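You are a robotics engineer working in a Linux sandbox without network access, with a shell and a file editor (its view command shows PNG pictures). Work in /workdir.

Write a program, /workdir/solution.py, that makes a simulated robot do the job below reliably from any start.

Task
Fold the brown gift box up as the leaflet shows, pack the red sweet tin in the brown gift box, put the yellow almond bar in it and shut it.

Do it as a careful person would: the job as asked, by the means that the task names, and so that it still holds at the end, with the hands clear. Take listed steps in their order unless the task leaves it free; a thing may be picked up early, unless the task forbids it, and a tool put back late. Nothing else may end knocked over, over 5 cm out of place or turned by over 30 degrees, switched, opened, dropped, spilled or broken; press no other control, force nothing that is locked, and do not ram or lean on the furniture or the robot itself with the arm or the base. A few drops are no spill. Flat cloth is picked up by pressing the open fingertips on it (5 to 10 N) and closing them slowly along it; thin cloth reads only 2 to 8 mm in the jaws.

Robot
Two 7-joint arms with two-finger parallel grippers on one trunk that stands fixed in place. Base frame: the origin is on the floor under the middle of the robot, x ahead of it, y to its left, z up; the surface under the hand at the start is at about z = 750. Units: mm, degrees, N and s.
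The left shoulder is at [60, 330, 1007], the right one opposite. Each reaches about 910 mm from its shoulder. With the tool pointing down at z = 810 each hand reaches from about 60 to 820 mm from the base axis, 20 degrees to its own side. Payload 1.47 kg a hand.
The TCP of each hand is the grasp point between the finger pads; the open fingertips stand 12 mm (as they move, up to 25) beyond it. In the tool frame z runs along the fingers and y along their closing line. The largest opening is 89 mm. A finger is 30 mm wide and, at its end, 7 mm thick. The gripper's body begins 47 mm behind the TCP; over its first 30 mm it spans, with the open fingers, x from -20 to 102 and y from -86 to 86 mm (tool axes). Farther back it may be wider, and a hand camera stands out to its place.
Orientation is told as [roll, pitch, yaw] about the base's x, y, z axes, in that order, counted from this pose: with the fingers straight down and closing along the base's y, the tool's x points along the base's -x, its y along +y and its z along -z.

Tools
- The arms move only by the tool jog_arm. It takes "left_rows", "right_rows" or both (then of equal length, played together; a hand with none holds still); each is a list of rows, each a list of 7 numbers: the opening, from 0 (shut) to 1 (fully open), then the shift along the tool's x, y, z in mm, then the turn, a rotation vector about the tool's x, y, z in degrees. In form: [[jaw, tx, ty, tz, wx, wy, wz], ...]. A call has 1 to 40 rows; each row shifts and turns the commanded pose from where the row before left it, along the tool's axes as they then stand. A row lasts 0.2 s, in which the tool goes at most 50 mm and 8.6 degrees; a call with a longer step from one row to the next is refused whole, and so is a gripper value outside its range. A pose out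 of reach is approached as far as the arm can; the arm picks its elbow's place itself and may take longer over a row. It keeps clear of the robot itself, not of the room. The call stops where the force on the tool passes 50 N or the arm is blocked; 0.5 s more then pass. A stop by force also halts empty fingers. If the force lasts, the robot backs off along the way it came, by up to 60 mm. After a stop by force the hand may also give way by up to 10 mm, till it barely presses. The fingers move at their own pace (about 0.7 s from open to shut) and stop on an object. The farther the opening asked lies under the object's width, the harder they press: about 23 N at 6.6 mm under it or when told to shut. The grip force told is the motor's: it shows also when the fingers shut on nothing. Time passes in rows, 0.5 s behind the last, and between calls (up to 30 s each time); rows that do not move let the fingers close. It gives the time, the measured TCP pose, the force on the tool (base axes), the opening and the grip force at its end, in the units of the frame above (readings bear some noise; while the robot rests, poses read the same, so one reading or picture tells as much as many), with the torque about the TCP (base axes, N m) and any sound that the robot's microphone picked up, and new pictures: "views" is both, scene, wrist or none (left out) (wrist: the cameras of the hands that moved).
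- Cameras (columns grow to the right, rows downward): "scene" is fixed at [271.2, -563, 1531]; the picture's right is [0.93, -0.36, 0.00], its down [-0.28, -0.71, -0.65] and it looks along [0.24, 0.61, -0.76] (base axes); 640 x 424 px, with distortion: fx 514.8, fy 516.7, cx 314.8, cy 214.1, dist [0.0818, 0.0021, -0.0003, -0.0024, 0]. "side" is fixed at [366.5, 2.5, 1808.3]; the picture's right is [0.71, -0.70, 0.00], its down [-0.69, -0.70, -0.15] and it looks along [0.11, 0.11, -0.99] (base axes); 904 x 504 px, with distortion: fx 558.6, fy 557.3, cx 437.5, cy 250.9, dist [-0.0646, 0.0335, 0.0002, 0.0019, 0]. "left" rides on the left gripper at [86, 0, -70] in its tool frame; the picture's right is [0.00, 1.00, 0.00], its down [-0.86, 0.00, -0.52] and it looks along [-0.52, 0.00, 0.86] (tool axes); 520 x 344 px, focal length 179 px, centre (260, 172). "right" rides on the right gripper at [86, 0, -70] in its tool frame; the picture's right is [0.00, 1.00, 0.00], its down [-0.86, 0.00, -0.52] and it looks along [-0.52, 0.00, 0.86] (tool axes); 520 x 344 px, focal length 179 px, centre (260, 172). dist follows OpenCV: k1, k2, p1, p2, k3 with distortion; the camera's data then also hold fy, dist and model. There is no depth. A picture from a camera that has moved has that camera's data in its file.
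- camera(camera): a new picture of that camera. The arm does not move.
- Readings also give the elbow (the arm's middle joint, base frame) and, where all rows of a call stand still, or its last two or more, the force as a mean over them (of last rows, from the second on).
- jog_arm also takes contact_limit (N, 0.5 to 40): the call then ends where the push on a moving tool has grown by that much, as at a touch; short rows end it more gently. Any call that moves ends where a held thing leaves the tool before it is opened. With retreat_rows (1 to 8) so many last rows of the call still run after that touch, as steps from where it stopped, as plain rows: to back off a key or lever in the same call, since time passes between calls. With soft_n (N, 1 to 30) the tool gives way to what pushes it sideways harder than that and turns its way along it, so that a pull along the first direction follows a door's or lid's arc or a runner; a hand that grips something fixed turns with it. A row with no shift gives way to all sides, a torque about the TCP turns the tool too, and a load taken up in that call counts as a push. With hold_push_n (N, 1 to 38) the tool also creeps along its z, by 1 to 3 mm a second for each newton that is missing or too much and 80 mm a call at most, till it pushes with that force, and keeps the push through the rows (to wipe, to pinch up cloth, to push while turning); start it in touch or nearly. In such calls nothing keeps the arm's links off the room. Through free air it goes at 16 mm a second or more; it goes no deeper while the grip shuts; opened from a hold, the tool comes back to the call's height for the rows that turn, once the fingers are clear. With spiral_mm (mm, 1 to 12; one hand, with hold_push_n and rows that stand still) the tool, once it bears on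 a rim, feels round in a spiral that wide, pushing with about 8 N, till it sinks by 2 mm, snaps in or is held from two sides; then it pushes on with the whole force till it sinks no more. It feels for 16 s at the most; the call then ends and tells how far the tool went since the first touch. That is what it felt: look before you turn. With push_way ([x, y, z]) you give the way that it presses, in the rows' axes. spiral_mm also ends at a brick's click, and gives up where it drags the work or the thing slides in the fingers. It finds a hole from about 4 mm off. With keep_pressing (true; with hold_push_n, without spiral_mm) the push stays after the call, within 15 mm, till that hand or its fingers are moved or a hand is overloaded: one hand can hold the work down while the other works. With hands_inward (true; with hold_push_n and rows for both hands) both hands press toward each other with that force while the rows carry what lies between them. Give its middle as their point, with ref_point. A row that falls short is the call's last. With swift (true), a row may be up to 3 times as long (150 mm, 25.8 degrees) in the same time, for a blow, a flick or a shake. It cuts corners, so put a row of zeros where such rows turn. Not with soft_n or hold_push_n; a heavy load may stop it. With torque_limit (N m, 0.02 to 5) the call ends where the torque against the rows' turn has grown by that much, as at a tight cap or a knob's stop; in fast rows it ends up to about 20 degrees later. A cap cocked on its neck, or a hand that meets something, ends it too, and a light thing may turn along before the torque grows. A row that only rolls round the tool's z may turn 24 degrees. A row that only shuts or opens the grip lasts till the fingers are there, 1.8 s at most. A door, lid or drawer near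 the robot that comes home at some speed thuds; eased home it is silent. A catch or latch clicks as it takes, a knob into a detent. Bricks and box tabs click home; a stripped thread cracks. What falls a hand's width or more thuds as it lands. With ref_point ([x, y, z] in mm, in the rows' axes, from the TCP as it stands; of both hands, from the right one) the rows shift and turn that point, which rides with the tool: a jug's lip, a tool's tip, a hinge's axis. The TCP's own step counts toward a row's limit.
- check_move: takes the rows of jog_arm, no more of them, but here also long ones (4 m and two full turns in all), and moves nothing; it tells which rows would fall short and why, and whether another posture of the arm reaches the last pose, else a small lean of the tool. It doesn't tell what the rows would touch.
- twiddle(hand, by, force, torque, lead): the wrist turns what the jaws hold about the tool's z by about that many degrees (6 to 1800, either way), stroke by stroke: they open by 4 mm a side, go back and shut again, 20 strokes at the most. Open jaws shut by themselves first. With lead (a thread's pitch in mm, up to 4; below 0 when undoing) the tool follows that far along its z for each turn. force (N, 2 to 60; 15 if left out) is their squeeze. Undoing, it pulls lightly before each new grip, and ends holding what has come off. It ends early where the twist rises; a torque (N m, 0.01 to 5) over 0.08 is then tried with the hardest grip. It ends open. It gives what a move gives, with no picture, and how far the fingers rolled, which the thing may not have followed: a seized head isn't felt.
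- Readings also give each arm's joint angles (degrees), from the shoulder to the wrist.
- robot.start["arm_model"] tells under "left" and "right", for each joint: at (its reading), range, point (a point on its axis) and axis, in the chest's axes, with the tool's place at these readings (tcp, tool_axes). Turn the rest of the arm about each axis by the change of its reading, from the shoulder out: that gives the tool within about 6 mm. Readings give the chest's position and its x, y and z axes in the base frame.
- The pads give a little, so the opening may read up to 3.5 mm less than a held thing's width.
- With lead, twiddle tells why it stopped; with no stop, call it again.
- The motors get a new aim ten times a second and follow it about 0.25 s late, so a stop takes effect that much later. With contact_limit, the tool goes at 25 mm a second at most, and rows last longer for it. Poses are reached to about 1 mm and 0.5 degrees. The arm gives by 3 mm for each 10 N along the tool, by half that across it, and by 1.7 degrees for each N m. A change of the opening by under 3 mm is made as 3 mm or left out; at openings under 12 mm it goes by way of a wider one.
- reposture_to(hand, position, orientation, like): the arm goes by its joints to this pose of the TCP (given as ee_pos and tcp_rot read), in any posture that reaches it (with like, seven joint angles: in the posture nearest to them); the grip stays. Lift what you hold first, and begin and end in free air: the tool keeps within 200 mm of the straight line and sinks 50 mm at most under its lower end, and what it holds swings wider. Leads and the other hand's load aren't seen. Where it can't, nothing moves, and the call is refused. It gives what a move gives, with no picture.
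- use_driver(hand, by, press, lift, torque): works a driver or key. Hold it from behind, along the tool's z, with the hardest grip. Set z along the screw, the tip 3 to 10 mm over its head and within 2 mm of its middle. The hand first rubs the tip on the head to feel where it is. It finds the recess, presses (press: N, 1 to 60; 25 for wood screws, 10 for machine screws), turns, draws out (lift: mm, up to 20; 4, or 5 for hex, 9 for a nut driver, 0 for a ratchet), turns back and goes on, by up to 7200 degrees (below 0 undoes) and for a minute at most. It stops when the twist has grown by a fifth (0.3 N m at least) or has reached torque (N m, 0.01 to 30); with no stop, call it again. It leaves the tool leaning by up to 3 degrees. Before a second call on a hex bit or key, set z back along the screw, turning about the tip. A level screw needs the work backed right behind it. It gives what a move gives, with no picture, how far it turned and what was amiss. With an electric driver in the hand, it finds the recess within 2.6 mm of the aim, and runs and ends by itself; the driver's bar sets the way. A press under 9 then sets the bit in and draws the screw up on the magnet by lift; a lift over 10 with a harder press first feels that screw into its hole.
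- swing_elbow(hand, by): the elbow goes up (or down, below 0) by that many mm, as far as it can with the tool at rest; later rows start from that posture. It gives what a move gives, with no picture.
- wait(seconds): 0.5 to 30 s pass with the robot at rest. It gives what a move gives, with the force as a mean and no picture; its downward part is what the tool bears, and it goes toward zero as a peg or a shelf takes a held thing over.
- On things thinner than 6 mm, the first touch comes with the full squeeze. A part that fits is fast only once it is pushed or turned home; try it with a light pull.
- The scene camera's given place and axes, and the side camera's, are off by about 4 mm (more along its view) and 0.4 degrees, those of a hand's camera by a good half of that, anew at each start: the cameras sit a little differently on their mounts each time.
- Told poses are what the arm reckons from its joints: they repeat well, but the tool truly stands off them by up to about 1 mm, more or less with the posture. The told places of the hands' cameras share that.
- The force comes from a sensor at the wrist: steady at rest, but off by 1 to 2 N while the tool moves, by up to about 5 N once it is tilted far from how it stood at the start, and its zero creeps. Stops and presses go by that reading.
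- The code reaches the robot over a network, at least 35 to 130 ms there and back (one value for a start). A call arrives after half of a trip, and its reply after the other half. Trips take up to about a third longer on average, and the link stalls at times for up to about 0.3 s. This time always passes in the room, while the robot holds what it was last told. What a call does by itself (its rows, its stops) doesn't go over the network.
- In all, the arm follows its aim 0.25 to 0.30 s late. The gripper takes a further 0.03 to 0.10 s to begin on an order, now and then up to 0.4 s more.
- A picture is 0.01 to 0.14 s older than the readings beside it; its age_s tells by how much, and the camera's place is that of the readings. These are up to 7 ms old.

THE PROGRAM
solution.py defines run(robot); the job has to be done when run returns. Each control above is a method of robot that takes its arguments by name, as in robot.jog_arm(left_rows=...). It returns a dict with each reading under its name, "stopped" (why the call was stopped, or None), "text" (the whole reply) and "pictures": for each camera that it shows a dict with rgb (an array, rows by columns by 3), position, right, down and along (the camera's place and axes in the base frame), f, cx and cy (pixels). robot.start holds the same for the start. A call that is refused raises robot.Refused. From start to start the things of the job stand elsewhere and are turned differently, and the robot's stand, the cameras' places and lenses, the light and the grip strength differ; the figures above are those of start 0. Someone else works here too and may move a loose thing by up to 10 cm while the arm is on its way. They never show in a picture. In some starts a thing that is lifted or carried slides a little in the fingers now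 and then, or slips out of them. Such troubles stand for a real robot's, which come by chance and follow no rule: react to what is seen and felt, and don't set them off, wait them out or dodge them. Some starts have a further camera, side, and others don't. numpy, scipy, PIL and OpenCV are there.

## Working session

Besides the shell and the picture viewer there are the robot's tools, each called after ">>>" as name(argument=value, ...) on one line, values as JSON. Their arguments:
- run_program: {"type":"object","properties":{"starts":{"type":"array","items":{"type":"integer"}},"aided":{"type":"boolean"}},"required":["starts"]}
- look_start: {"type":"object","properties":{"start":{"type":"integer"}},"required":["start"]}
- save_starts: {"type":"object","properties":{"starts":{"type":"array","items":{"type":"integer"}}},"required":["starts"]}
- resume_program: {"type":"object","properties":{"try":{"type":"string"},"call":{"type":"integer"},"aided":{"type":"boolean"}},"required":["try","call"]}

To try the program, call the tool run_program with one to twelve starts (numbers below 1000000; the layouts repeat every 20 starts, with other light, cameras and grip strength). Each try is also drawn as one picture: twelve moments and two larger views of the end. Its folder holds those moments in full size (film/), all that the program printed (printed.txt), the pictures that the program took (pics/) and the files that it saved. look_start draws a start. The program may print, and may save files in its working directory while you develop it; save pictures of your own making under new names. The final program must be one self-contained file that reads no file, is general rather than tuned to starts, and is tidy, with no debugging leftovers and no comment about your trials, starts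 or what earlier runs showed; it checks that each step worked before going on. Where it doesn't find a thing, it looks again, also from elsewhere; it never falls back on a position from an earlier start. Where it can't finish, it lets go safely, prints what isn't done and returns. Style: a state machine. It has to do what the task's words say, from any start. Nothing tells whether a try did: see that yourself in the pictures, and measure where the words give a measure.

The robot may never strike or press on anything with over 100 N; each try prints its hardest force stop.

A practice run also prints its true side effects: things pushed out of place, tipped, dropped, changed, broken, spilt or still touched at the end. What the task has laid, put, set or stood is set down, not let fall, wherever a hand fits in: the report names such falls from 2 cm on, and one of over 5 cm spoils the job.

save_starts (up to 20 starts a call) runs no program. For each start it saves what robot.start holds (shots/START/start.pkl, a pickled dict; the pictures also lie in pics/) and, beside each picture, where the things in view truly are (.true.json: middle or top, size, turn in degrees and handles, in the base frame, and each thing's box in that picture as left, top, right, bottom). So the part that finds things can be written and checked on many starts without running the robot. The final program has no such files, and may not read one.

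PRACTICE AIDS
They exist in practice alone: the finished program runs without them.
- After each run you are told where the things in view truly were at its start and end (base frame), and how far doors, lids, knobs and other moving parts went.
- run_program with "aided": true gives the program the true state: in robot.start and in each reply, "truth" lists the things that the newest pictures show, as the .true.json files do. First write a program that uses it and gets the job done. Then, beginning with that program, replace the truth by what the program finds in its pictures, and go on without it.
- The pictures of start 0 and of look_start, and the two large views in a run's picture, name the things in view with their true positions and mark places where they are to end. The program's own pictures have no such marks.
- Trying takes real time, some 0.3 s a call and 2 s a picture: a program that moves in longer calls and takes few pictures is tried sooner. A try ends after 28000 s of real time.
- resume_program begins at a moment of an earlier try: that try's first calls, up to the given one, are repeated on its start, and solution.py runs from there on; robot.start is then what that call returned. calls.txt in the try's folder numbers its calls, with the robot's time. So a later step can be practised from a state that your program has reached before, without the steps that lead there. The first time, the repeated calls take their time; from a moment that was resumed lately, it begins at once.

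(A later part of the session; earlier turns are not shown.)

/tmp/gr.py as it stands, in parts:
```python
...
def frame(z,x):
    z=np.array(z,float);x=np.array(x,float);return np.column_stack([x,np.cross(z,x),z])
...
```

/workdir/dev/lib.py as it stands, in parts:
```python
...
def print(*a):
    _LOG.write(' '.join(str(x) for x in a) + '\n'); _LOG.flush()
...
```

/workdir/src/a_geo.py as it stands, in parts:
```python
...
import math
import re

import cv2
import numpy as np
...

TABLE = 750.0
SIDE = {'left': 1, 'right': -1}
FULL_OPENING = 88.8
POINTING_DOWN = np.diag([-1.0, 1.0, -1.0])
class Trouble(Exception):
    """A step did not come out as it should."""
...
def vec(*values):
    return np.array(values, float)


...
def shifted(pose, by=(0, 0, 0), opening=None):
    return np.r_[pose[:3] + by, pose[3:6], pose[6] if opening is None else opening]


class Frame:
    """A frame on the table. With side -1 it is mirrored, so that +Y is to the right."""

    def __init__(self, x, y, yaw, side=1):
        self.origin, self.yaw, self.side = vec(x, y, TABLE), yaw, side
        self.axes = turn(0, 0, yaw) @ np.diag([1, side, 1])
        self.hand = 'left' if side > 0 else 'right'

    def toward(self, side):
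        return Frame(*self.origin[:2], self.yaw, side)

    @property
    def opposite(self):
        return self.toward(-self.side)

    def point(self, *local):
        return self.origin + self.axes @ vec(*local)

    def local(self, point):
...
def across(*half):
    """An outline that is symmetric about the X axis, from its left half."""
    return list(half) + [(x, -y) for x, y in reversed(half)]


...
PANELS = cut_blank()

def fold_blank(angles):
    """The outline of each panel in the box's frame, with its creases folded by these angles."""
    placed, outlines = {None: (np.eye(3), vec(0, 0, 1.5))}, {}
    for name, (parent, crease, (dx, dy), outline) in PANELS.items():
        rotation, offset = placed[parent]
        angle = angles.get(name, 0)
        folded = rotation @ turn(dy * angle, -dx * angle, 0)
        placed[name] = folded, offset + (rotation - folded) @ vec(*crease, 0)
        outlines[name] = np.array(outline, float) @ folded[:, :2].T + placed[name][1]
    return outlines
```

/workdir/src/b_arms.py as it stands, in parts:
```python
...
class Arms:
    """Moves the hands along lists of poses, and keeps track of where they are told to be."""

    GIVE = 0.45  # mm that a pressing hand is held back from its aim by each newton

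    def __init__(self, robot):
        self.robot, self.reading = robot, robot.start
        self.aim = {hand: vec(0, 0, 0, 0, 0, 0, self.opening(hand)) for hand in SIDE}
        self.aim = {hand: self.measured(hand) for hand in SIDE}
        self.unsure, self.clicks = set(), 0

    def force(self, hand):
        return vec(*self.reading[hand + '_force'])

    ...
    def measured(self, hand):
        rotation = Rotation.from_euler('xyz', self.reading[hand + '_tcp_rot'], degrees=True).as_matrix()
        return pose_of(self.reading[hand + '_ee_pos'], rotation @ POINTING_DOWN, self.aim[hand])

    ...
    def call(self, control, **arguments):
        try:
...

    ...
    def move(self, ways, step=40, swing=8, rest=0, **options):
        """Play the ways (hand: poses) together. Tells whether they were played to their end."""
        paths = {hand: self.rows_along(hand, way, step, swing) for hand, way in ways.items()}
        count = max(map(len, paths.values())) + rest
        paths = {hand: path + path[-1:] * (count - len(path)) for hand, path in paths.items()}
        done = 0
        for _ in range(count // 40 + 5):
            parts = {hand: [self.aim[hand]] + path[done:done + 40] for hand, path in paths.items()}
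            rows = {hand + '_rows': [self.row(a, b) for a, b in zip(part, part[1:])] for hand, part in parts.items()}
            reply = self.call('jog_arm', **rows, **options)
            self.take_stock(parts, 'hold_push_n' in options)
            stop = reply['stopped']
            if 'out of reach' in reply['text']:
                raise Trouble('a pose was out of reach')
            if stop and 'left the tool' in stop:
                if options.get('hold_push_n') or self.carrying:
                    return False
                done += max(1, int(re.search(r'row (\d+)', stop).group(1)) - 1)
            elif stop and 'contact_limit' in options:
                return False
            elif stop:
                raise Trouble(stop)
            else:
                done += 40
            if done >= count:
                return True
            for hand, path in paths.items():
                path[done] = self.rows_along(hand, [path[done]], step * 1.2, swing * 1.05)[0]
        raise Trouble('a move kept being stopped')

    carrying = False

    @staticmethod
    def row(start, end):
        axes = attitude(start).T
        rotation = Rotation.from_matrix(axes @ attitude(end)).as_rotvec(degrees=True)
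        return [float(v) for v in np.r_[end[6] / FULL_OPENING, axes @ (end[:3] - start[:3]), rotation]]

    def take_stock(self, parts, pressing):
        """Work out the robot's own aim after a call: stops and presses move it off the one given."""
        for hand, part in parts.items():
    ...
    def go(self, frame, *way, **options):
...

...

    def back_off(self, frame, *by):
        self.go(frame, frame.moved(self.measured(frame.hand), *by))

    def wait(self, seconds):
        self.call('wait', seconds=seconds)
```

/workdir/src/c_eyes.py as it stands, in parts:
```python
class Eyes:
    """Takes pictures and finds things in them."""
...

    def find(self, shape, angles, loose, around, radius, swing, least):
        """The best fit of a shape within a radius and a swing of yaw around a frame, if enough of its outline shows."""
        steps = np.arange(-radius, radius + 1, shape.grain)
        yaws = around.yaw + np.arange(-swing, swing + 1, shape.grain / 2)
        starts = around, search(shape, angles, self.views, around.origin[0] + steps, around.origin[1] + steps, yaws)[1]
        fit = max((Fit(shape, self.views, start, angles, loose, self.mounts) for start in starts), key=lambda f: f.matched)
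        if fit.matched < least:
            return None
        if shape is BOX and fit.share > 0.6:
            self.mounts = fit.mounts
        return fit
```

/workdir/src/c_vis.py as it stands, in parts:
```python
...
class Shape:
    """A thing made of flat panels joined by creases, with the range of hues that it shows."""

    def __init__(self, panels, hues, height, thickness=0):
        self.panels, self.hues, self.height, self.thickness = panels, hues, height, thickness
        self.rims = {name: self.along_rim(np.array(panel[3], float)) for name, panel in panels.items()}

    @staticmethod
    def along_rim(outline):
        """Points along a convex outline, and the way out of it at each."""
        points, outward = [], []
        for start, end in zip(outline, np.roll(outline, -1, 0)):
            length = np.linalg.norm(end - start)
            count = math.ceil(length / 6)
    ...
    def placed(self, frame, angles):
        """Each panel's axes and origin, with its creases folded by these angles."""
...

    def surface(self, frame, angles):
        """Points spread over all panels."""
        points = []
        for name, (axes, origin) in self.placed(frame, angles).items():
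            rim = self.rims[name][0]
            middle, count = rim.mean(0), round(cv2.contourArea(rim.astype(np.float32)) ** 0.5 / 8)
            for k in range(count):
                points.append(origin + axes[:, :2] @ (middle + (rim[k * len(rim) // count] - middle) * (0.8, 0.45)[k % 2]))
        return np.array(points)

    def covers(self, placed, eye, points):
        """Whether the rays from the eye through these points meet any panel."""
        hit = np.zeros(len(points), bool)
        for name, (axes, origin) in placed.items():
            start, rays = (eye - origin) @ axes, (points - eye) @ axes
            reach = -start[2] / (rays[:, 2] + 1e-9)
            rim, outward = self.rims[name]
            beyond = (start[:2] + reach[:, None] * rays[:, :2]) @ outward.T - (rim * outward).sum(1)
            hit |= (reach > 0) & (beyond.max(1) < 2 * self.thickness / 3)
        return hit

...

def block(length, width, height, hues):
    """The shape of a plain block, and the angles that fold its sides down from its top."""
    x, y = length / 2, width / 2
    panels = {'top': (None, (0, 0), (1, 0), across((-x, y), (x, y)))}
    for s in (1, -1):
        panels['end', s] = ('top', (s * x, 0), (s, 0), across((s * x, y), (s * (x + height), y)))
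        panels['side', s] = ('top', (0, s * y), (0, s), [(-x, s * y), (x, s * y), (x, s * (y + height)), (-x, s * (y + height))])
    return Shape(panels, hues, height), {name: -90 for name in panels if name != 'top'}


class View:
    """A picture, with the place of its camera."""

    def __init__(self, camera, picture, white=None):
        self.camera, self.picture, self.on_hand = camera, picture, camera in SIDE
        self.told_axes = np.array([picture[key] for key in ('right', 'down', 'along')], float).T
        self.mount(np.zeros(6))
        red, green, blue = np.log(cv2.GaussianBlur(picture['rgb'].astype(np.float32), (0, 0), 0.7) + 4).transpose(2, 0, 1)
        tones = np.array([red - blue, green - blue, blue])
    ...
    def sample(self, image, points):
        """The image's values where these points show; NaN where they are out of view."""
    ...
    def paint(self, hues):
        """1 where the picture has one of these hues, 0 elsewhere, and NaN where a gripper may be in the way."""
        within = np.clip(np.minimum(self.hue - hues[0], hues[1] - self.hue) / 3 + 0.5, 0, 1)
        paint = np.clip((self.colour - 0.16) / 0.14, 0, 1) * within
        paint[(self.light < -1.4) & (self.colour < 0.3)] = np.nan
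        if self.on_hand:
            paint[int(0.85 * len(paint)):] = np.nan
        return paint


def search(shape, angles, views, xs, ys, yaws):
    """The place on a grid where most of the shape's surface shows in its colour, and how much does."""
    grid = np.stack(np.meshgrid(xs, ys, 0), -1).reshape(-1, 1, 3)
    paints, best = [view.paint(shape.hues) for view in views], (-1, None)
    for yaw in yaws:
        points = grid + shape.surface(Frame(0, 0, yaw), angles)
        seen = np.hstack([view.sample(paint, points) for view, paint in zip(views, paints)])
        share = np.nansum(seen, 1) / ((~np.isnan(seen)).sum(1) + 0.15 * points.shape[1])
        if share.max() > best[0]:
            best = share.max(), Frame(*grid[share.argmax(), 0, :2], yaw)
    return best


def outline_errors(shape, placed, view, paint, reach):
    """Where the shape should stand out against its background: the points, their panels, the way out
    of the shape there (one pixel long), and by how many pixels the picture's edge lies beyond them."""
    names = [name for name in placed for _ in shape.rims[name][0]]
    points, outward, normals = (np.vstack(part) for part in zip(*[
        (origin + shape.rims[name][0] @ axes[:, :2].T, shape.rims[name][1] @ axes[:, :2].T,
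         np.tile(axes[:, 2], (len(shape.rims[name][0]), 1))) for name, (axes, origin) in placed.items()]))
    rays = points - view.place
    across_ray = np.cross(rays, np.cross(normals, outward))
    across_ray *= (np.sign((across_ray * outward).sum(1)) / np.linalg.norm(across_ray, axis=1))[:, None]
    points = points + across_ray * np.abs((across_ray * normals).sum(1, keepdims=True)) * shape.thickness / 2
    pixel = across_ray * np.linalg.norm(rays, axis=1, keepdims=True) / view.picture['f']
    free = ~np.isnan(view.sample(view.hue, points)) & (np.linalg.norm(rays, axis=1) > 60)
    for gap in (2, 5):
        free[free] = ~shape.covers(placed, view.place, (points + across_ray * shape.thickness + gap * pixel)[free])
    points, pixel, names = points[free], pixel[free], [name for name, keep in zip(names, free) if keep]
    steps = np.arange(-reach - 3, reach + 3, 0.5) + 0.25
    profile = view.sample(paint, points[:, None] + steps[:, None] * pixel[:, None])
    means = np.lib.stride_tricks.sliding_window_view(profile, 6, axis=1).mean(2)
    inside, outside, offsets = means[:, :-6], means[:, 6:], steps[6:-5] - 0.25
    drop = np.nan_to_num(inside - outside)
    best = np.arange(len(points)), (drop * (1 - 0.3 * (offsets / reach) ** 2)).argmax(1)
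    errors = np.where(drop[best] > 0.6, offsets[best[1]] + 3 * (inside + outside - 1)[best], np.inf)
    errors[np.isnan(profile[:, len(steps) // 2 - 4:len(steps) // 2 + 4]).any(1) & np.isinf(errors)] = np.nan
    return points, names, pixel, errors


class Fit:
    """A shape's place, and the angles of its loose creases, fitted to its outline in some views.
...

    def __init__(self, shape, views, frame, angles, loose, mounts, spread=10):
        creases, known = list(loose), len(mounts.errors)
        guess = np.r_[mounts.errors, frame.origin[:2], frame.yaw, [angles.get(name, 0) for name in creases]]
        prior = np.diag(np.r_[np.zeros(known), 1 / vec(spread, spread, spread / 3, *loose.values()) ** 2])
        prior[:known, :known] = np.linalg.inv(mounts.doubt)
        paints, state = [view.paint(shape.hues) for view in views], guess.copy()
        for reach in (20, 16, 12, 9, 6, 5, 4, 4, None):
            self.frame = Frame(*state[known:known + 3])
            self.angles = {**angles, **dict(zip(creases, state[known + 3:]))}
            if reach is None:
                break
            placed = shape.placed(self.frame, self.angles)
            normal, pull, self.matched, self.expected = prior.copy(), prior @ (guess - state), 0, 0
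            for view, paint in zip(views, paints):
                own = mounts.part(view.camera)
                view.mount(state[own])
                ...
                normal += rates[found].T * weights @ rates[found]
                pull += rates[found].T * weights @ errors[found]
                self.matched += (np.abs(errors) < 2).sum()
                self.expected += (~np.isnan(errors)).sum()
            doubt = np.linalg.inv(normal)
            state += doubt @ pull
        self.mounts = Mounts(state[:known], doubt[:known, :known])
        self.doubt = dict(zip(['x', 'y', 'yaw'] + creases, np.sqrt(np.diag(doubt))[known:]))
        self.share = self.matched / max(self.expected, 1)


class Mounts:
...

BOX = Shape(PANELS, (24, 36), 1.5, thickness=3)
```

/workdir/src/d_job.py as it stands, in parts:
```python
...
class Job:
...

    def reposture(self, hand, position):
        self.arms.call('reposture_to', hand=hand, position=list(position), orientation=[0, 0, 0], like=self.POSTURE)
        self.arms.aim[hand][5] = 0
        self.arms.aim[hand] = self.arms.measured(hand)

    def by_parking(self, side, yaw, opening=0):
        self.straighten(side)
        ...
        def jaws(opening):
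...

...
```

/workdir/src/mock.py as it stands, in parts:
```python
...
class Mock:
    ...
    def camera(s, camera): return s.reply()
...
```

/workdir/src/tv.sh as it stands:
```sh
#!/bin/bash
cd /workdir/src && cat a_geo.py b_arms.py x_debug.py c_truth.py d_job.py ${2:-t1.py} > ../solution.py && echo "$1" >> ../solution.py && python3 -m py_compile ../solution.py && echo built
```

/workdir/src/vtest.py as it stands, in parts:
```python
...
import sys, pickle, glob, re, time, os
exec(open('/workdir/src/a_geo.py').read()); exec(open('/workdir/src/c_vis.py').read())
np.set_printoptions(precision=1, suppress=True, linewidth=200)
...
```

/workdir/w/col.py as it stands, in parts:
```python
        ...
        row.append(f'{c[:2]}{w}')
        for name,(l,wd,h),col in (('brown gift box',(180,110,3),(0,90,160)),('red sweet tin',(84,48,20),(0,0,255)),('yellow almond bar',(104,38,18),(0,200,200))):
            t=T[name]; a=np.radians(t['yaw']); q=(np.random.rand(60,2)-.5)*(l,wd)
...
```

```bash
cd /workdir/src; python3 - <<'E'
import re
s=open('a_geo.py').read()
s=s.replace('''    """A frame on the table. With side -1 it is mirrored, so that +Y is to the right."""

    def __init__(self, x, y, yaw, side=1):
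        self.origin, self.yaw, self.side = vec(x, y, TABLE), yaw, side''','''    """A level frame. With side -1 it is mirrored, so that +Y is to the right."""

    def __init__(self, x, y, yaw, side=1, z=TABLE):
        self.origin, self.yaw, self.side = vec(x, y, z), yaw, side''')
s=s.replace('''    def toward(self, side):
        return Frame(*self.origin[:2], self.yaw, side)
''','''    def toward(self, side):
        return Frame(*self.origin[:2], self.yaw, side, self.origin[2])

    def at(self, *local):
        x, y, z = self.point(*local)
        return Frame(x, y, self.yaw, self.side, z)

    def distance(self, other):
        return np.linalg.norm(self.origin - other.origin)
''')
i=s.index('def fold_blank'); open('m_fold.py','w').write(s[i:]); s=s[:i].rstrip()+'\n'
s=s.replace('import re\n','import re\nfrom collections import Counter\n')
open('a_geo.py','w').write(s)

s=open('b_arms.py').read()
s=s.replace("self.unsure, self.clicks = set(), 0","self.unsure, self.clicks, self.carrying = set(), 0, False").replace("    carrying = False\n\n","")
s=s.replace('''                if options.get('hold_push_n') or self.carrying:
                    return False
''','''                if self.carrying:
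                    raise Trouble('a thing slipped out of the fingers')
                if 'hold_push_n' in options:
                    return False
''')
s=s.replace('''    def back_off(self''','''    def jaws(self, frame, opening, rest=0):
        self.go(frame, shifted(self.aim[frame.hand], opening=opening), rest=rest)

    def back_off(self''')
s=s.replace('''    def wait(self, seconds):''','''    def reposture(self, hand, position):
        self.call('reposture_to', hand=hand, position=[float(v) for v in position], orientation=[0, 0, 0], like=self.POSTURE)
        self.aim[hand][5] = 0
        self.aim[hand] = self.measured(hand)

    def wait(self, seconds):''')
s=s.replace("by each newton\n","by each newton\n    POSTURE = [60, -25, -30, 118, -12, 82, -142]\n")
open('b_arms.py','w').write(s)

s=open('c_vis.py').read()
s=s.replace('''    """A thing made of flat panels joined by creases, with the range of hues that it shows."""

    def __init__(self, panels, hues, height, thickness=0):
        self.panels, self.hues, self.height, self.thickness = panels, hues, height, thickness
''','''    """A thing made of flat panels joined by creases, with the ranges of hue that it shows."""

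    def __init__(self, panels, hues, height, thickness):
        self.panels, self.hues, self.height, self.thickness = panels, hues, height, thickness
''')
a=s.index('    def surface('); b=s.index('    def covers(')
s=s[:a]+'''    def probes(self, frame, angles):
        """Points spread over all panels, and points around the shape's outside, if it has a plain one."""
        points = []
        for name, (axes, origin) in self.placed(frame, angles).items():
            rim = self.rims[name][0]
            middle, count = rim.mean(0), round(cv2.contourArea(rim.astype(np.float32)) ** 0.5 / 8)
            points += [origin + axes[:, :2] @ (middle + (rim[k * len(rim) // count] - middle) * (0.8, 0.45)[k % 2])
                       for k in range(count)]
        return np.array(points), np.zeros((0, 3))

'''+s[b:]
a=s.index('def block('); b=s.index('class View')
s=s[:a]+'''class Item(Shape):
    """A small block to be packed. Where only its lid is coloured, `lid` is that lid's height."""

    def __init__(self, name, size, hues, corner=0, lid=0):
        self.name, (self.length, self.width, height) = name, size
        x, y = self.length / 2, self.width / 2
        top = across((-x, y - corner), (corner - x, y), (x - corner, y), (x, y - corner)) if corner else across((-x, y), (x, y))
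        panels = {'top': (None, (0, 0), (1, 0), top)}
        for s in () if lid else (1, -1):
            panels['end', s] = ('top', (s * x, 0), (s, 0), across((s * x, y), (s * (x + height), y)))
            panels['side', s] = ('top', (0, s * y), (0, s),
                                 [(-x, s * y), (x, s * y), (x, s * (y + height)), (-x, s * (y + height))])
        self.angles = {name: -90 for name in panels if name != 'top'}
        super().__init__(panels, hues, height - lid / 2, lid)

    def probes(self, frame, angles):
        rim, outward = self.rims['top']
        return [np.array([frame.point(*point, self.height) for point in points])
                for points in ((rim - 8 * outward)[::4], (rim + 14 * outward)[::4])]


'''+s[b:]
s=s.replace('''        within = np.clip(np.minimum(self.hue - hues[0], hues[1] - self.hue) / 3 + 0.5, 0, 1)
        paint = np.clip((self.colour - 0.16) / 0.14, 0, 1) * within
''','''        within = np.max([np.minimum(self.hue - low, high - self.hue) for low, high in hues], 0)
        paint = np.clip((self.colour - 0.16) / 0.14, 0, 1) * np.clip(within / 3 + 0.5, 0, 1)
''')
a=s.index('def search('); b=s.index('def outline_errors')
s=s[:a]+'''def search(shape, angles, views, around, radius, swing):
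    """The places within a radius and a swing of yaw around a frame where the shape's colours show, best first."""
    steps, yaws = np.arange(-radius, radius + 1, 10), around.yaw + np.arange(-swing, swing + 1, 6)
    grid = np.stack(np.meshgrid(steps, steps, 0), -1).reshape(-1, 3) + around.origin
    paints = [view.paint(shape.hues) for view in views]

    def share(points):
        seen = np.hstack([view.sample(paint, grid[:, None] + points) for view, paint in zip(views, paints)])
        return np.nansum(seen, 1) / ((~np.isnan(seen)).sum(1) + 0.15 * len(points) + 0.01)

    scores = np.array([np.subtract(*map(share, shape.probes(Frame(0, 0, yaw, z=0), angles))) for yaw in yaws])
    while scores.max() > 0.25:
        yaw, place = np.unravel_index(scores.argmax(), scores.shape)
        yield Frame(*grid[place, :2], yaws[yaw], z=around.origin[2])
        scores[:, np.linalg.norm(grid - grid[place], axis=1) < 50] = 0


'''+s[b:]
s=s.replace("def __init__(self, shape, views, frame, angles, loose, mounts, spread=10):","def __init__(self, shape, views, frame, angles, loose, mounts):")
s=s.replace("1 / vec(spread, spread, spread / 3, *loose.values()) ** 2","1 / vec(15, 15, 8, *loose.values()) ** 2")
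s=s.replace("self.frame = Frame(*state[known:known + 3])","self.frame = Frame(*state[known:known + 3], z=frame.origin[2])")
s=s.replace("        self.share = self.matched / max(self.expected, 1)\n","        self.share = self.matched / max(self.expected, 1)\n        self.score = self.matched - (self.expected - self.matched) / 2\n")
s=s.replace("BOX = Shape(PANELS, (24, 36), 1.5, thickness=3)","""BOX = Shape(PANELS, [(24, 36)], 1.5, 3)
TIN = Item('the tin', (92, 56, 20), [(-4, 19)], corner=6, lid=5)
BAR = Item('the bar', (110, 44, 18), [(17, 28), (35, 47)])""")
open('c_vis.py','w').write(s)

s=open('c_eyes.py').read()
a=s.index('    def find(')
s=s[:a]+'''    def find_box(self, around, radius, swing, outcomes):
        """The box's fit near a frame, for the best of some sets of angles; the first set is the likeliest."""
        def fitted(frame, angles):
            loose = {name: 10 if name in angles else 3 for name in PANELS if name != 'floor'}
            return Fit(BOX, self.views, frame, angles, loose, self.mounts)

        starts = [around, *islice(search(BOX, outcomes[0], self.views, around, radius, swing), 1)]
        fit = max((fitted(start, outcomes[0]) for start in starts), key=lambda fit: fit.score)
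        rivals = [fitted(fit.frame, angles) for angles in outcomes[1:]]
        fit = max([fit] + [rival for rival in rivals if rival.score > fit.score + 20], key=lambda fit: fit.score)
        if fit.matched < 120 or fit.share < 0.3:
            return None
        if fit.share > 0.6:
            self.mounts = fit.mounts
        return fit

    def find_item(self, item, around, radius, swing=90):
        """The item's frame, from the one picture that shows it best."""
        fits = [Fit(item, [view], start, item.angles, {}, self.mounts) for view in self.views
                for start in islice(search(item, item.angles, [view], around, radius, swing), 3)]
        fits = [fit for fit in fits if fit.matched > 20 and fit.share > 0.5]
        return max(fits, key=lambda fit: fit.score).frame if fits else None
'''
open('c_eyes.py','w').write(s)
s=open('a_geo.py').read().replace('from collections import Counter\n','from collections import Counter\nfrom itertools import islice\n'); open('a_geo.py','w').write(s)
E
cat > stest.py <<'E'
"""offline test of the finders on the saved starts"""
import sys, pickle, json, time, os
exec(open('/workdir/src/a_geo.py').read()); exec(open('/workdir/src/c_vis.py').read()); exec(open('/workdir/src/c_eyes.py').read())
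np.set_printoptions(precision=1, suppress=True, linewidth=200)
class R: pass
for s in range(20):
    r = R(); r.start = pickle.load(open(f'/workdir/shots/{s}/start.pkl', 'rb'))
    T = {t['name']: t for c in ('scene', 'side', 'left', 'right') if os.path.exists(f'/workdir/shots/{s}/pics/000_{c}.true.json') for t in json.load(open(f'/workdir/shots/{s}/pics/000_{c}.true.json'))['things']}
    eyes = Eyes(r); out = f'{s}'
    for item, name in ((TIN, 'red sweet tin'), (BAR, 'yellow almond bar')):
        t = T[name]; good, bad = [], []
        for view in eyes.views:
            for start in islice(search(item, item.angles, [view], Frame(550, 0, 0), 500, 90), 3):
                g = Fit(item, [view], start, item.angles, {}, eyes.mounts)
                e = np.r_[g.frame.origin[:2] - t["centre"][:2], (g.frame.yaw - t["yaw"] + 90) % 180 - 90]
                if np.abs(e[:2]).max() < 25: good.append(f'{view.camera[:2]}{e.round().astype(int)}{g.matched}/{g.expected}')
                else: bad.append((g.score, f'{view.camera[:2]}{g.frame.origin[:2].astype(int)}{g.matched}/{g.expected}'))
        out += ' | ' + ' '.join(good) + ' BAD ' + (max(bad)[1] if bad else '')
    print(re.sub(r' +', ' ', out), flush=True)
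E
time python3 stest.py
```

```text
0 | ri[-2 -3 -1]52/52 le[-3 -3 0]52/52 si[ 0 -2 1]38/42 BAD ri[484 308]20/52 | sc[-7 6 0]91/100 ri[-1 -1 0]92/108 le[-5 1 2]111/118 le[-3 -8 1]105/113 si[ 3 -2 -1]85/128 BAD le[ 966 -502]92/115
1 | sc[-7 2 -1]52/52 ri[-4 -2 -1]43/43 le[-3 4 0]49/52 si[-2 -2 0]38/47 BAD ri[523 347]16/28 | sc[-14 4 2]50/76 ri[-3 1 1]96/107 le[-2 4 2]76/81 si[ 0 -3 1]58/115 BAD ri[854 268]46/76
2 | sc[ 3 -7 -2]52/52 sc[ 7 16 -3]52/52 ri[ 1 -4 -5]52/52 le[ 1 -1 -2]52/52 si[ 0 2 -1]39/43 BAD le[536 213]15/52 | sc[ 4 -6 1]94/99 ri[-2 1 2]85/101 le[ 0 -2 4]62/64 si[-3 0 1]115/131 BAD si[ 532 -388]68/131
3 | sc[ -1 -20 -4]52/52 sc[-1 19 8]22/52 ri[ 1 -6 -1]52/52 le[ 1 -1 0]52/52 si[-3 -1 1]52/52 si[ -4 -15 0]52/52 BAD si[591 247]20/52 | sc[ -3 -13 1]90/96 ri[ 3 -2 0]101/106 le[0 7 2]98/104 le[ 3 -3 1]97/104 si[-3 -1 -1]103/127 BAD ri[895 170]53/121
4 | sc[ 1 -2 0]52/52 ri[ -5 -10 -3]52/52 ri[-8 12 -7]26/52 le[ 1 -2 -1]52/52 si[0 5 0]52/52 BAD le[528 242]18/52 | sc[-2 6 1]69/87 sc[ 0 -16 1]70/88 ri[-1 -1 1]87/101 le[ 2 -4 3]94/104 si[1 2 1]105/129 BAD ri[846 144]40/47
5 | sc[-13 -2 -2]47/52 ri[ 0 -4 0]52/52 le[-1 -1 -2]52/52 si[ 0 -4 0]52/52 BAD sc[499 469]52/52 | sc[-7 10 1]90/97 ri[0 0 1]94/109 le[-1 2 1]90/103 si[ 1 -8 0]116/128 si[1 2 0]113/128 si[ 1 -19 1]115/128 BAD le[ 987 -489]107/126
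6 | sc[ 1 -1 0]52/52 ri[ 1 5 -1]52/52 le[-2 -3 -1]52/52 si[ 6 -2 1]30/51 BAD ri[512 264]17/52 | sc[-14 -2 14]60/118 ri[-2 0 0]102/108 le[-5 -5 2]97/105 si[ 4 -1 0]100/129 BAD le[ 497 -358]52/75
7 | sc[-1 -8 -1]52/52 sc[ 5 13 -2]52/52 ri[ 5 8 -1]41/41 le[3 3 0]52/52 si[ 4 -3 0]45/47 BAD ri[557 302]16/27 | sc[ 2 -3 1]74/108 ri[2 3 1]90/108 le[-1 0 1]73/88 si[ 2 -3 2]72/114 BAD le[ 559 -393]48/72
8 | sc[-1 0 0]52/52 ri[-3 -6 -1]52/52 ri[-3 19 0]25/52 le[ 4 -1 -2]52/52 si[-2 1 0]52/52 BAD sc[892 365]22/52 | sc[-5 8 0]92/101 sc[ -3 -13 0]93/101 ri[-1 -1 1]95/108 le[ 2 -7 2]90/104 si[-4 -1 0]116/132 si[ -4 -10 1]113/131 BAD sc[1054 -445]94/120
9 | sc[ 1 10 0]52/52 ri[-1 -5 0]48/48 le[-1 -2 -1]52/52 si[ 2 -6 0]35/39 BAD ri[538 336]20/34 | sc[-1 20 0]65/82 sc[ 0 -3 0]59/79 ri[ 1 -2 -1]92/107 le[-3 -2 2]97/104 le[ -2 -10 1]97/104 si[ 1 -7 0]111/131 BAD sc[1002 -514]88/120
10 | sc[ 2 -13 0]52/52 ri[-4 -3 -3]52/52 le[-2 -3 0]51/52 si[ 0 -2 2]37/46 BAD sc[844 307]24/52 | sc[ 6 -15 1]102/118 ri[-3 -2 0]89/108 le[0 4 1]104/119 si[-2 -6 0]99/130 BAD sc[1023 -513]102/121
11 | sc[ 1 -5 -8]46/52 ri[ 0 0 -2]52/52 le[ 1 0 -2]52/52 BAD sc[509 321]34/52 | sc[-1 -3 1]90/98 ri[0 0 0]92/108 le[-1 0 0]111/118 si[ 1 -1 1]113/128 BAD le[ 966 -493]82/112
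12 | sc[11 -7 0]52/52 ri[-1 -5 -2]52/52 ri[-1 12 -1]27/52 le[ 1 3 -1]52/52 si[-2 0 0]52/52 BAD si[500 222]20/52 | sc[13 1 2]68/98 ri[ 0 -2 0]87/100 le[ 0 -1 1]95/107 le[ 2 -10 1]97/107 BAD ri[1037 372]25/32
13 | sc[4 3 0]52/52 ri[ 1 -4 -2]52/52 le[ 4 -1 -1]52/52 BAD ri[501 259]19/52 | sc[ 4 21 0]99/118 ri[ 3 -7 0]90/109 le[ 3 -2 1]112/118 le[ 4 -10 0]108/118 BAD sc[ 954 -513]76/105
14 | sc[1 7 0]52/52 sc[ -2 -16 3]51/52 le[-1 -1 -2]52/52 si[ 0 -3 6]24/48 BAD sc[558 332]52/52 | sc[4 5 0]92/101 ri[ 2 -1 0]93/101 ri[ 4 4 -1]92/102 le[-4 3 2]98/104 le[-3 -6 1]96/104 si[ 2 -6 0]96/112 BAD sc[1055 -505]25/26
15 | sc[-2 -5 0]52/52 ri[ 0 4 -3]52/52 le[ 1 2 -2]52/52 si[ 4 -2 -2]52/52 si[ 5 16 -2]52/52 BAD le[609 231]20/52 | sc[-1 -8 -1]107/118 ri[-4 3 1]76/93 le[-4 -2 1]94/105 le[ -1 -13 0]96/105 si[ 1 -3 -2]116/129 BAD si[892 218]50/118
16 | sc[-2 -6 0]52/52 ri[ 2 -1 -3]39/39 le[ 0 -3 -1]52/52 si[-3 5 0]52/52 BAD si[579 442]25/52 | sc[ 0 13 0]101/118 ri[ 1 -2 0]92/108 le[-3 -3 1]77/79 si[-4 -2 -1]105/129 BAD sc[1050 -446]89/118
17 | sc[11 3 1]52/52 ri[ 1 -3 1]12/12 le[ 0 3 -1]52/52 si[-3 -2 0]52/52 BAD sc[609 272]22/52 | sc[12 13 5]66/107 ri[ 2 -1 0]98/107 le[-1 0 1]91/106 si[-3 0 0]110/128 BAD ri[898 271]51/119
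18 | sc[ 3 -19 0]52/52 sc[-4 23 -8]17/52 ri[ -3 -12 -3]52/52 le[-4 -3 1]52/52 si[-2 -1 0]52/52 BAD ri[521 343]15/34 | sc[ 1 -10 0]87/103 ri[ 1 -2 0]102/108 le[-2 -4 1]94/105 le[ 0 -11 1]92/105 si[-1 -2 0]104/129 BAD ri[ 981 -511]33/38
19 | sc[ 3 10 -1]52/52 ri[-1 -8 -1]52/52 ri[ 8 14 0]26/52 le[-2 2 -1]52/52 si[ 1 -2 -1]52/52 BAD si[772 281]20/52 | sc[ 6 11 -1]92/101 ri[ 1 -2 1]100/108 le[1 6 3]65/71 le[ 0 -15 2]49/60 BAD si[996 428]55/115
real	2m5.476s
user	2m2.930s
sys	0m0.313s
```

```bash
cd /workdir/src; python3 - <<'E'
s=open('c_vis.py').read()
s=s.replace("1 / vec(15, 15, 8, *loose.values()) ** 2","1 / vec(60, 60, 30, *loose.values()) ** 2")
s=s.replace('''    paints = [view.paint(shape.hues) for view in views]

    def share''','''    grid = grid[np.hypot(*grid[:, :2].T) < REACH]
    paints = [view.paint(shape.hues) for view in views]

    def share''')
open('c_vis.py','w').write(s)
s=open('a_geo.py').read().replace('TABLE = 750.0\n','TABLE = 750.0\nREACH = 820.0\n'); open('a_geo.py','w').write(s)
E
time python3 stest.py | sed 's/\[ /[/g' | awk 'NR%2==1'
```

```text
0 | ri[-2 -4 -1]52/52 ri[-2 -4 0]52/52 ri[-2 -3 -1]52/52 le[-3 -3 0]52/52 si[0 -1 1]38/42 BAD le[482 325]22/52 | sc[-7 7 0]91/100 ri[-1 -1 0]91/108 ri[-1 -2 0]90/108 le[-4 -2 2]110/118 le[-4 -2 2]110/118 le[-4 -1 2]110/119 si[2 -3 -1]85/128 BAD sc[486 -220]45/100
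2 | sc[4 -4 -1]52/52 sc[4 -2 -1]52/52 sc[3 -6 -1]52/52 ri[1 -3 -2]52/52 ri[1 -2 -2]52/52 le[1 -1 0]52/52 si[-1 3 0]38/42 si[-1 2 0]38/42 BAD le[535 224]19/52 | sc[3 -6 1]94/99 sc[4 12 2]48/98 ri[-2 1 1]85/101 ri[-2 2 1]85/101 le[0 -5 2]59/64 le[0 -6 2]61/64 le[0 -5 3]61/64 si[-2 1 1]115/131 si[-2 1 1]115/131 si[-2 0 1]115/131 BAD ri[809 176]30/46
4 | sc[0 -2 0]52/52 ri[-5 -9 -1]52/52 ri[-5 -9 -1]52/52 ri[-5 -10 -1]52/52 le[1 -2 0]52/52 le[1 -2 0]52/52 le[1 -2 0]52/52 si[1 5 0]52/52 BAD si[530 230]22/52 | sc[-1 0 1]70/88 sc[-1 -3 1]70/88 sc[-2 2 1]67/88 ri[-1 -1 1]87/101 le[3 -5 2]97/104 le[3 -6 2]96/104 le[3 -5 2]94/104 si[2 1 1]103/129 si[2 -20 1]72/129 BAD ri[837 142]41/50
6 | sc[1 -1 1]52/52 sc[0 17 0]24/52 ri[1 5 -1]52/52 ri[1 4 0]52/52 ri[2 5 -1]52/52 le[-2 -3 0]52/52 le[-2 -3 0]52/52 le[-2 -3 0]52/52 si[5 -2 1]30/51 BAD sc[503 258]16/52 | sc[-15 -6 18]64/118 sc[-15 -11 17]65/118 ri[-2 0 0]102/108 le[-4 -6 1]97/106 le[-4 -6 1]95/106 si[4 -2 0]98/129 BAD ri[809 259]48/60
8 | sc[-1 0 0]52/52 sc[-1 -1 0]52/52 sc[-2 24 0]22/52 ri[-3 -6 -1]52/52 ri[-3 -6 -1]52/52 ri[-3 -7 -2]52/52 le[5 -1 0]52/52 le[4 -1 0]52/52 le[5 -1 -1]52/52 si[-3 0 0]52/52 si[-3 -1 1]52/52 si[-3 1 0]52/52 BAD | sc[-4 2 1]92/101 sc[-4 0 0]91/101 sc[-4 4 0]92/101 ri[-1 -1 1]96/108 ri[-1 -1 1]94/108 ri[-1 -1 1]96/108 le[3 -8 1]90/104 le[3 -8 1]90/104 le[3 -9 1]90/104 si[-3 -3 0]116/132 si[-3 -3 0]115/132 BAD si[594 -177]57/132
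10 | sc[2 -12 1]52/52 ri[-3 -3 -2]52/52 ri[-3 -3 -2]52/52 ri[-3 -2 -2]52/52 le[-2 -3 0]51/52 le[-2 -3 -1]51/52 le[-2 -3 -1]51/52 si[-1 -1 2]37/46 BAD si[565 313]22/52 | sc[7 -23 0]101/118 ri[-3 -2 0]89/108 ri[-3 -3 0]90/108 ri[-3 -2 0]89/108 le[1 3 2]107/119 le[1 2 2]107/119 le[1 3 2]107/119 si[-1 -6 0]98/130 BAD sc[550 -292]100/118
12 | sc[12 -6 0]52/52 ri[-1 -5 -1]52/52 ri[-1 -4 -1]52/52 le[1 3 0]52/52 le[1 3 0]52/52 le[1 3 0]52/52 si[-2 0 0]52/52 si[-2 -1 0]52/52 si[-4 23 0]22/52 BAD sc[509 293]16/52 | sc[14 -5 2]70/98 ri[0 -2 0]87/100 le[1 -3 1]94/106 le[1 -4 1]94/106 si[3 -1 -1]40/128 BAD ri[803 201]33/71
14 | sc[2 6 0]52/52 sc[1 4 0]52/52 sc[2 8 0]52/52 le[-1 -1 0]52/52 le[-1 -1 0]52/52 le[-1 -1 0]52/52 si[0 -4 2]24/48 BAD si[577 266]16/52 | sc[4 3 0]92/101 sc[5 3 0]92/101 sc[2 -23 -1]48/101 ri[3 1 0]93/101 ri[3 1 0]93/101 ri[3 0 0]93/101 le[-3 1 1]97/105 le[-3 0 1]97/104 le[-3 1 1]96/105 si[2 -6 0]96/113 si[2 -7 0]96/113 BAD si[541 -269]33/114
16 | sc[-2 -5 0]52/52 sc[-4 19 0]22/52 ri[2 0 0]38/38 ri[2 0 2]38/38 ri[1 20 -10]15/33 le[0 -3 0]52/52 le[0 -3 0]52/52 si[-3 5 0]52/52 si[-3 6 0]52/52 si[-2 4 0]52/52 BAD sc[586 370]19/52 | sc[-1 7 -1]101/118 sc[-1 5 -1]101/118 sc[-1 9 -1]101/118 ri[1 -2 0]92/108 ri[1 -2 0]92/108 ri[1 25 1]42/107 le[-2 -7 1]76/80 le[-2 -8 1]77/80 si[-5 -1 -1]105/129 BAD le[597 -257]49/61
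18 | sc[3 -18 0]52/52 sc[2 -17 0]52/52 sc[3 -19 0]52/52 ri[-3 -13 -1]52/52 ri[-3 -12 0]52/52 ri[-4 -13 0]52/52 le[-4 -3 0]52/52 le[-4 -3 0]52/52 le[-4 -3 0]52/52 si[-1 -1 0]52/52 si[3 -19 0]24/52 si[-1 0 0]52/52 BAD | sc[4 -25 0]88/103 sc[3 -20 1]88/103 ri[1 -2 1]102/108 ri[1 -2 1]102/108 ri[1 -2 1]102/108 le[-1 -6 1]96/105 le[-1 -7 1]96/105 si[-1 -2 -1]103/129 BAD sc[554 -338]88/103
real	1m35.596s
user	1m34.453s
sys	0m0.168s
```

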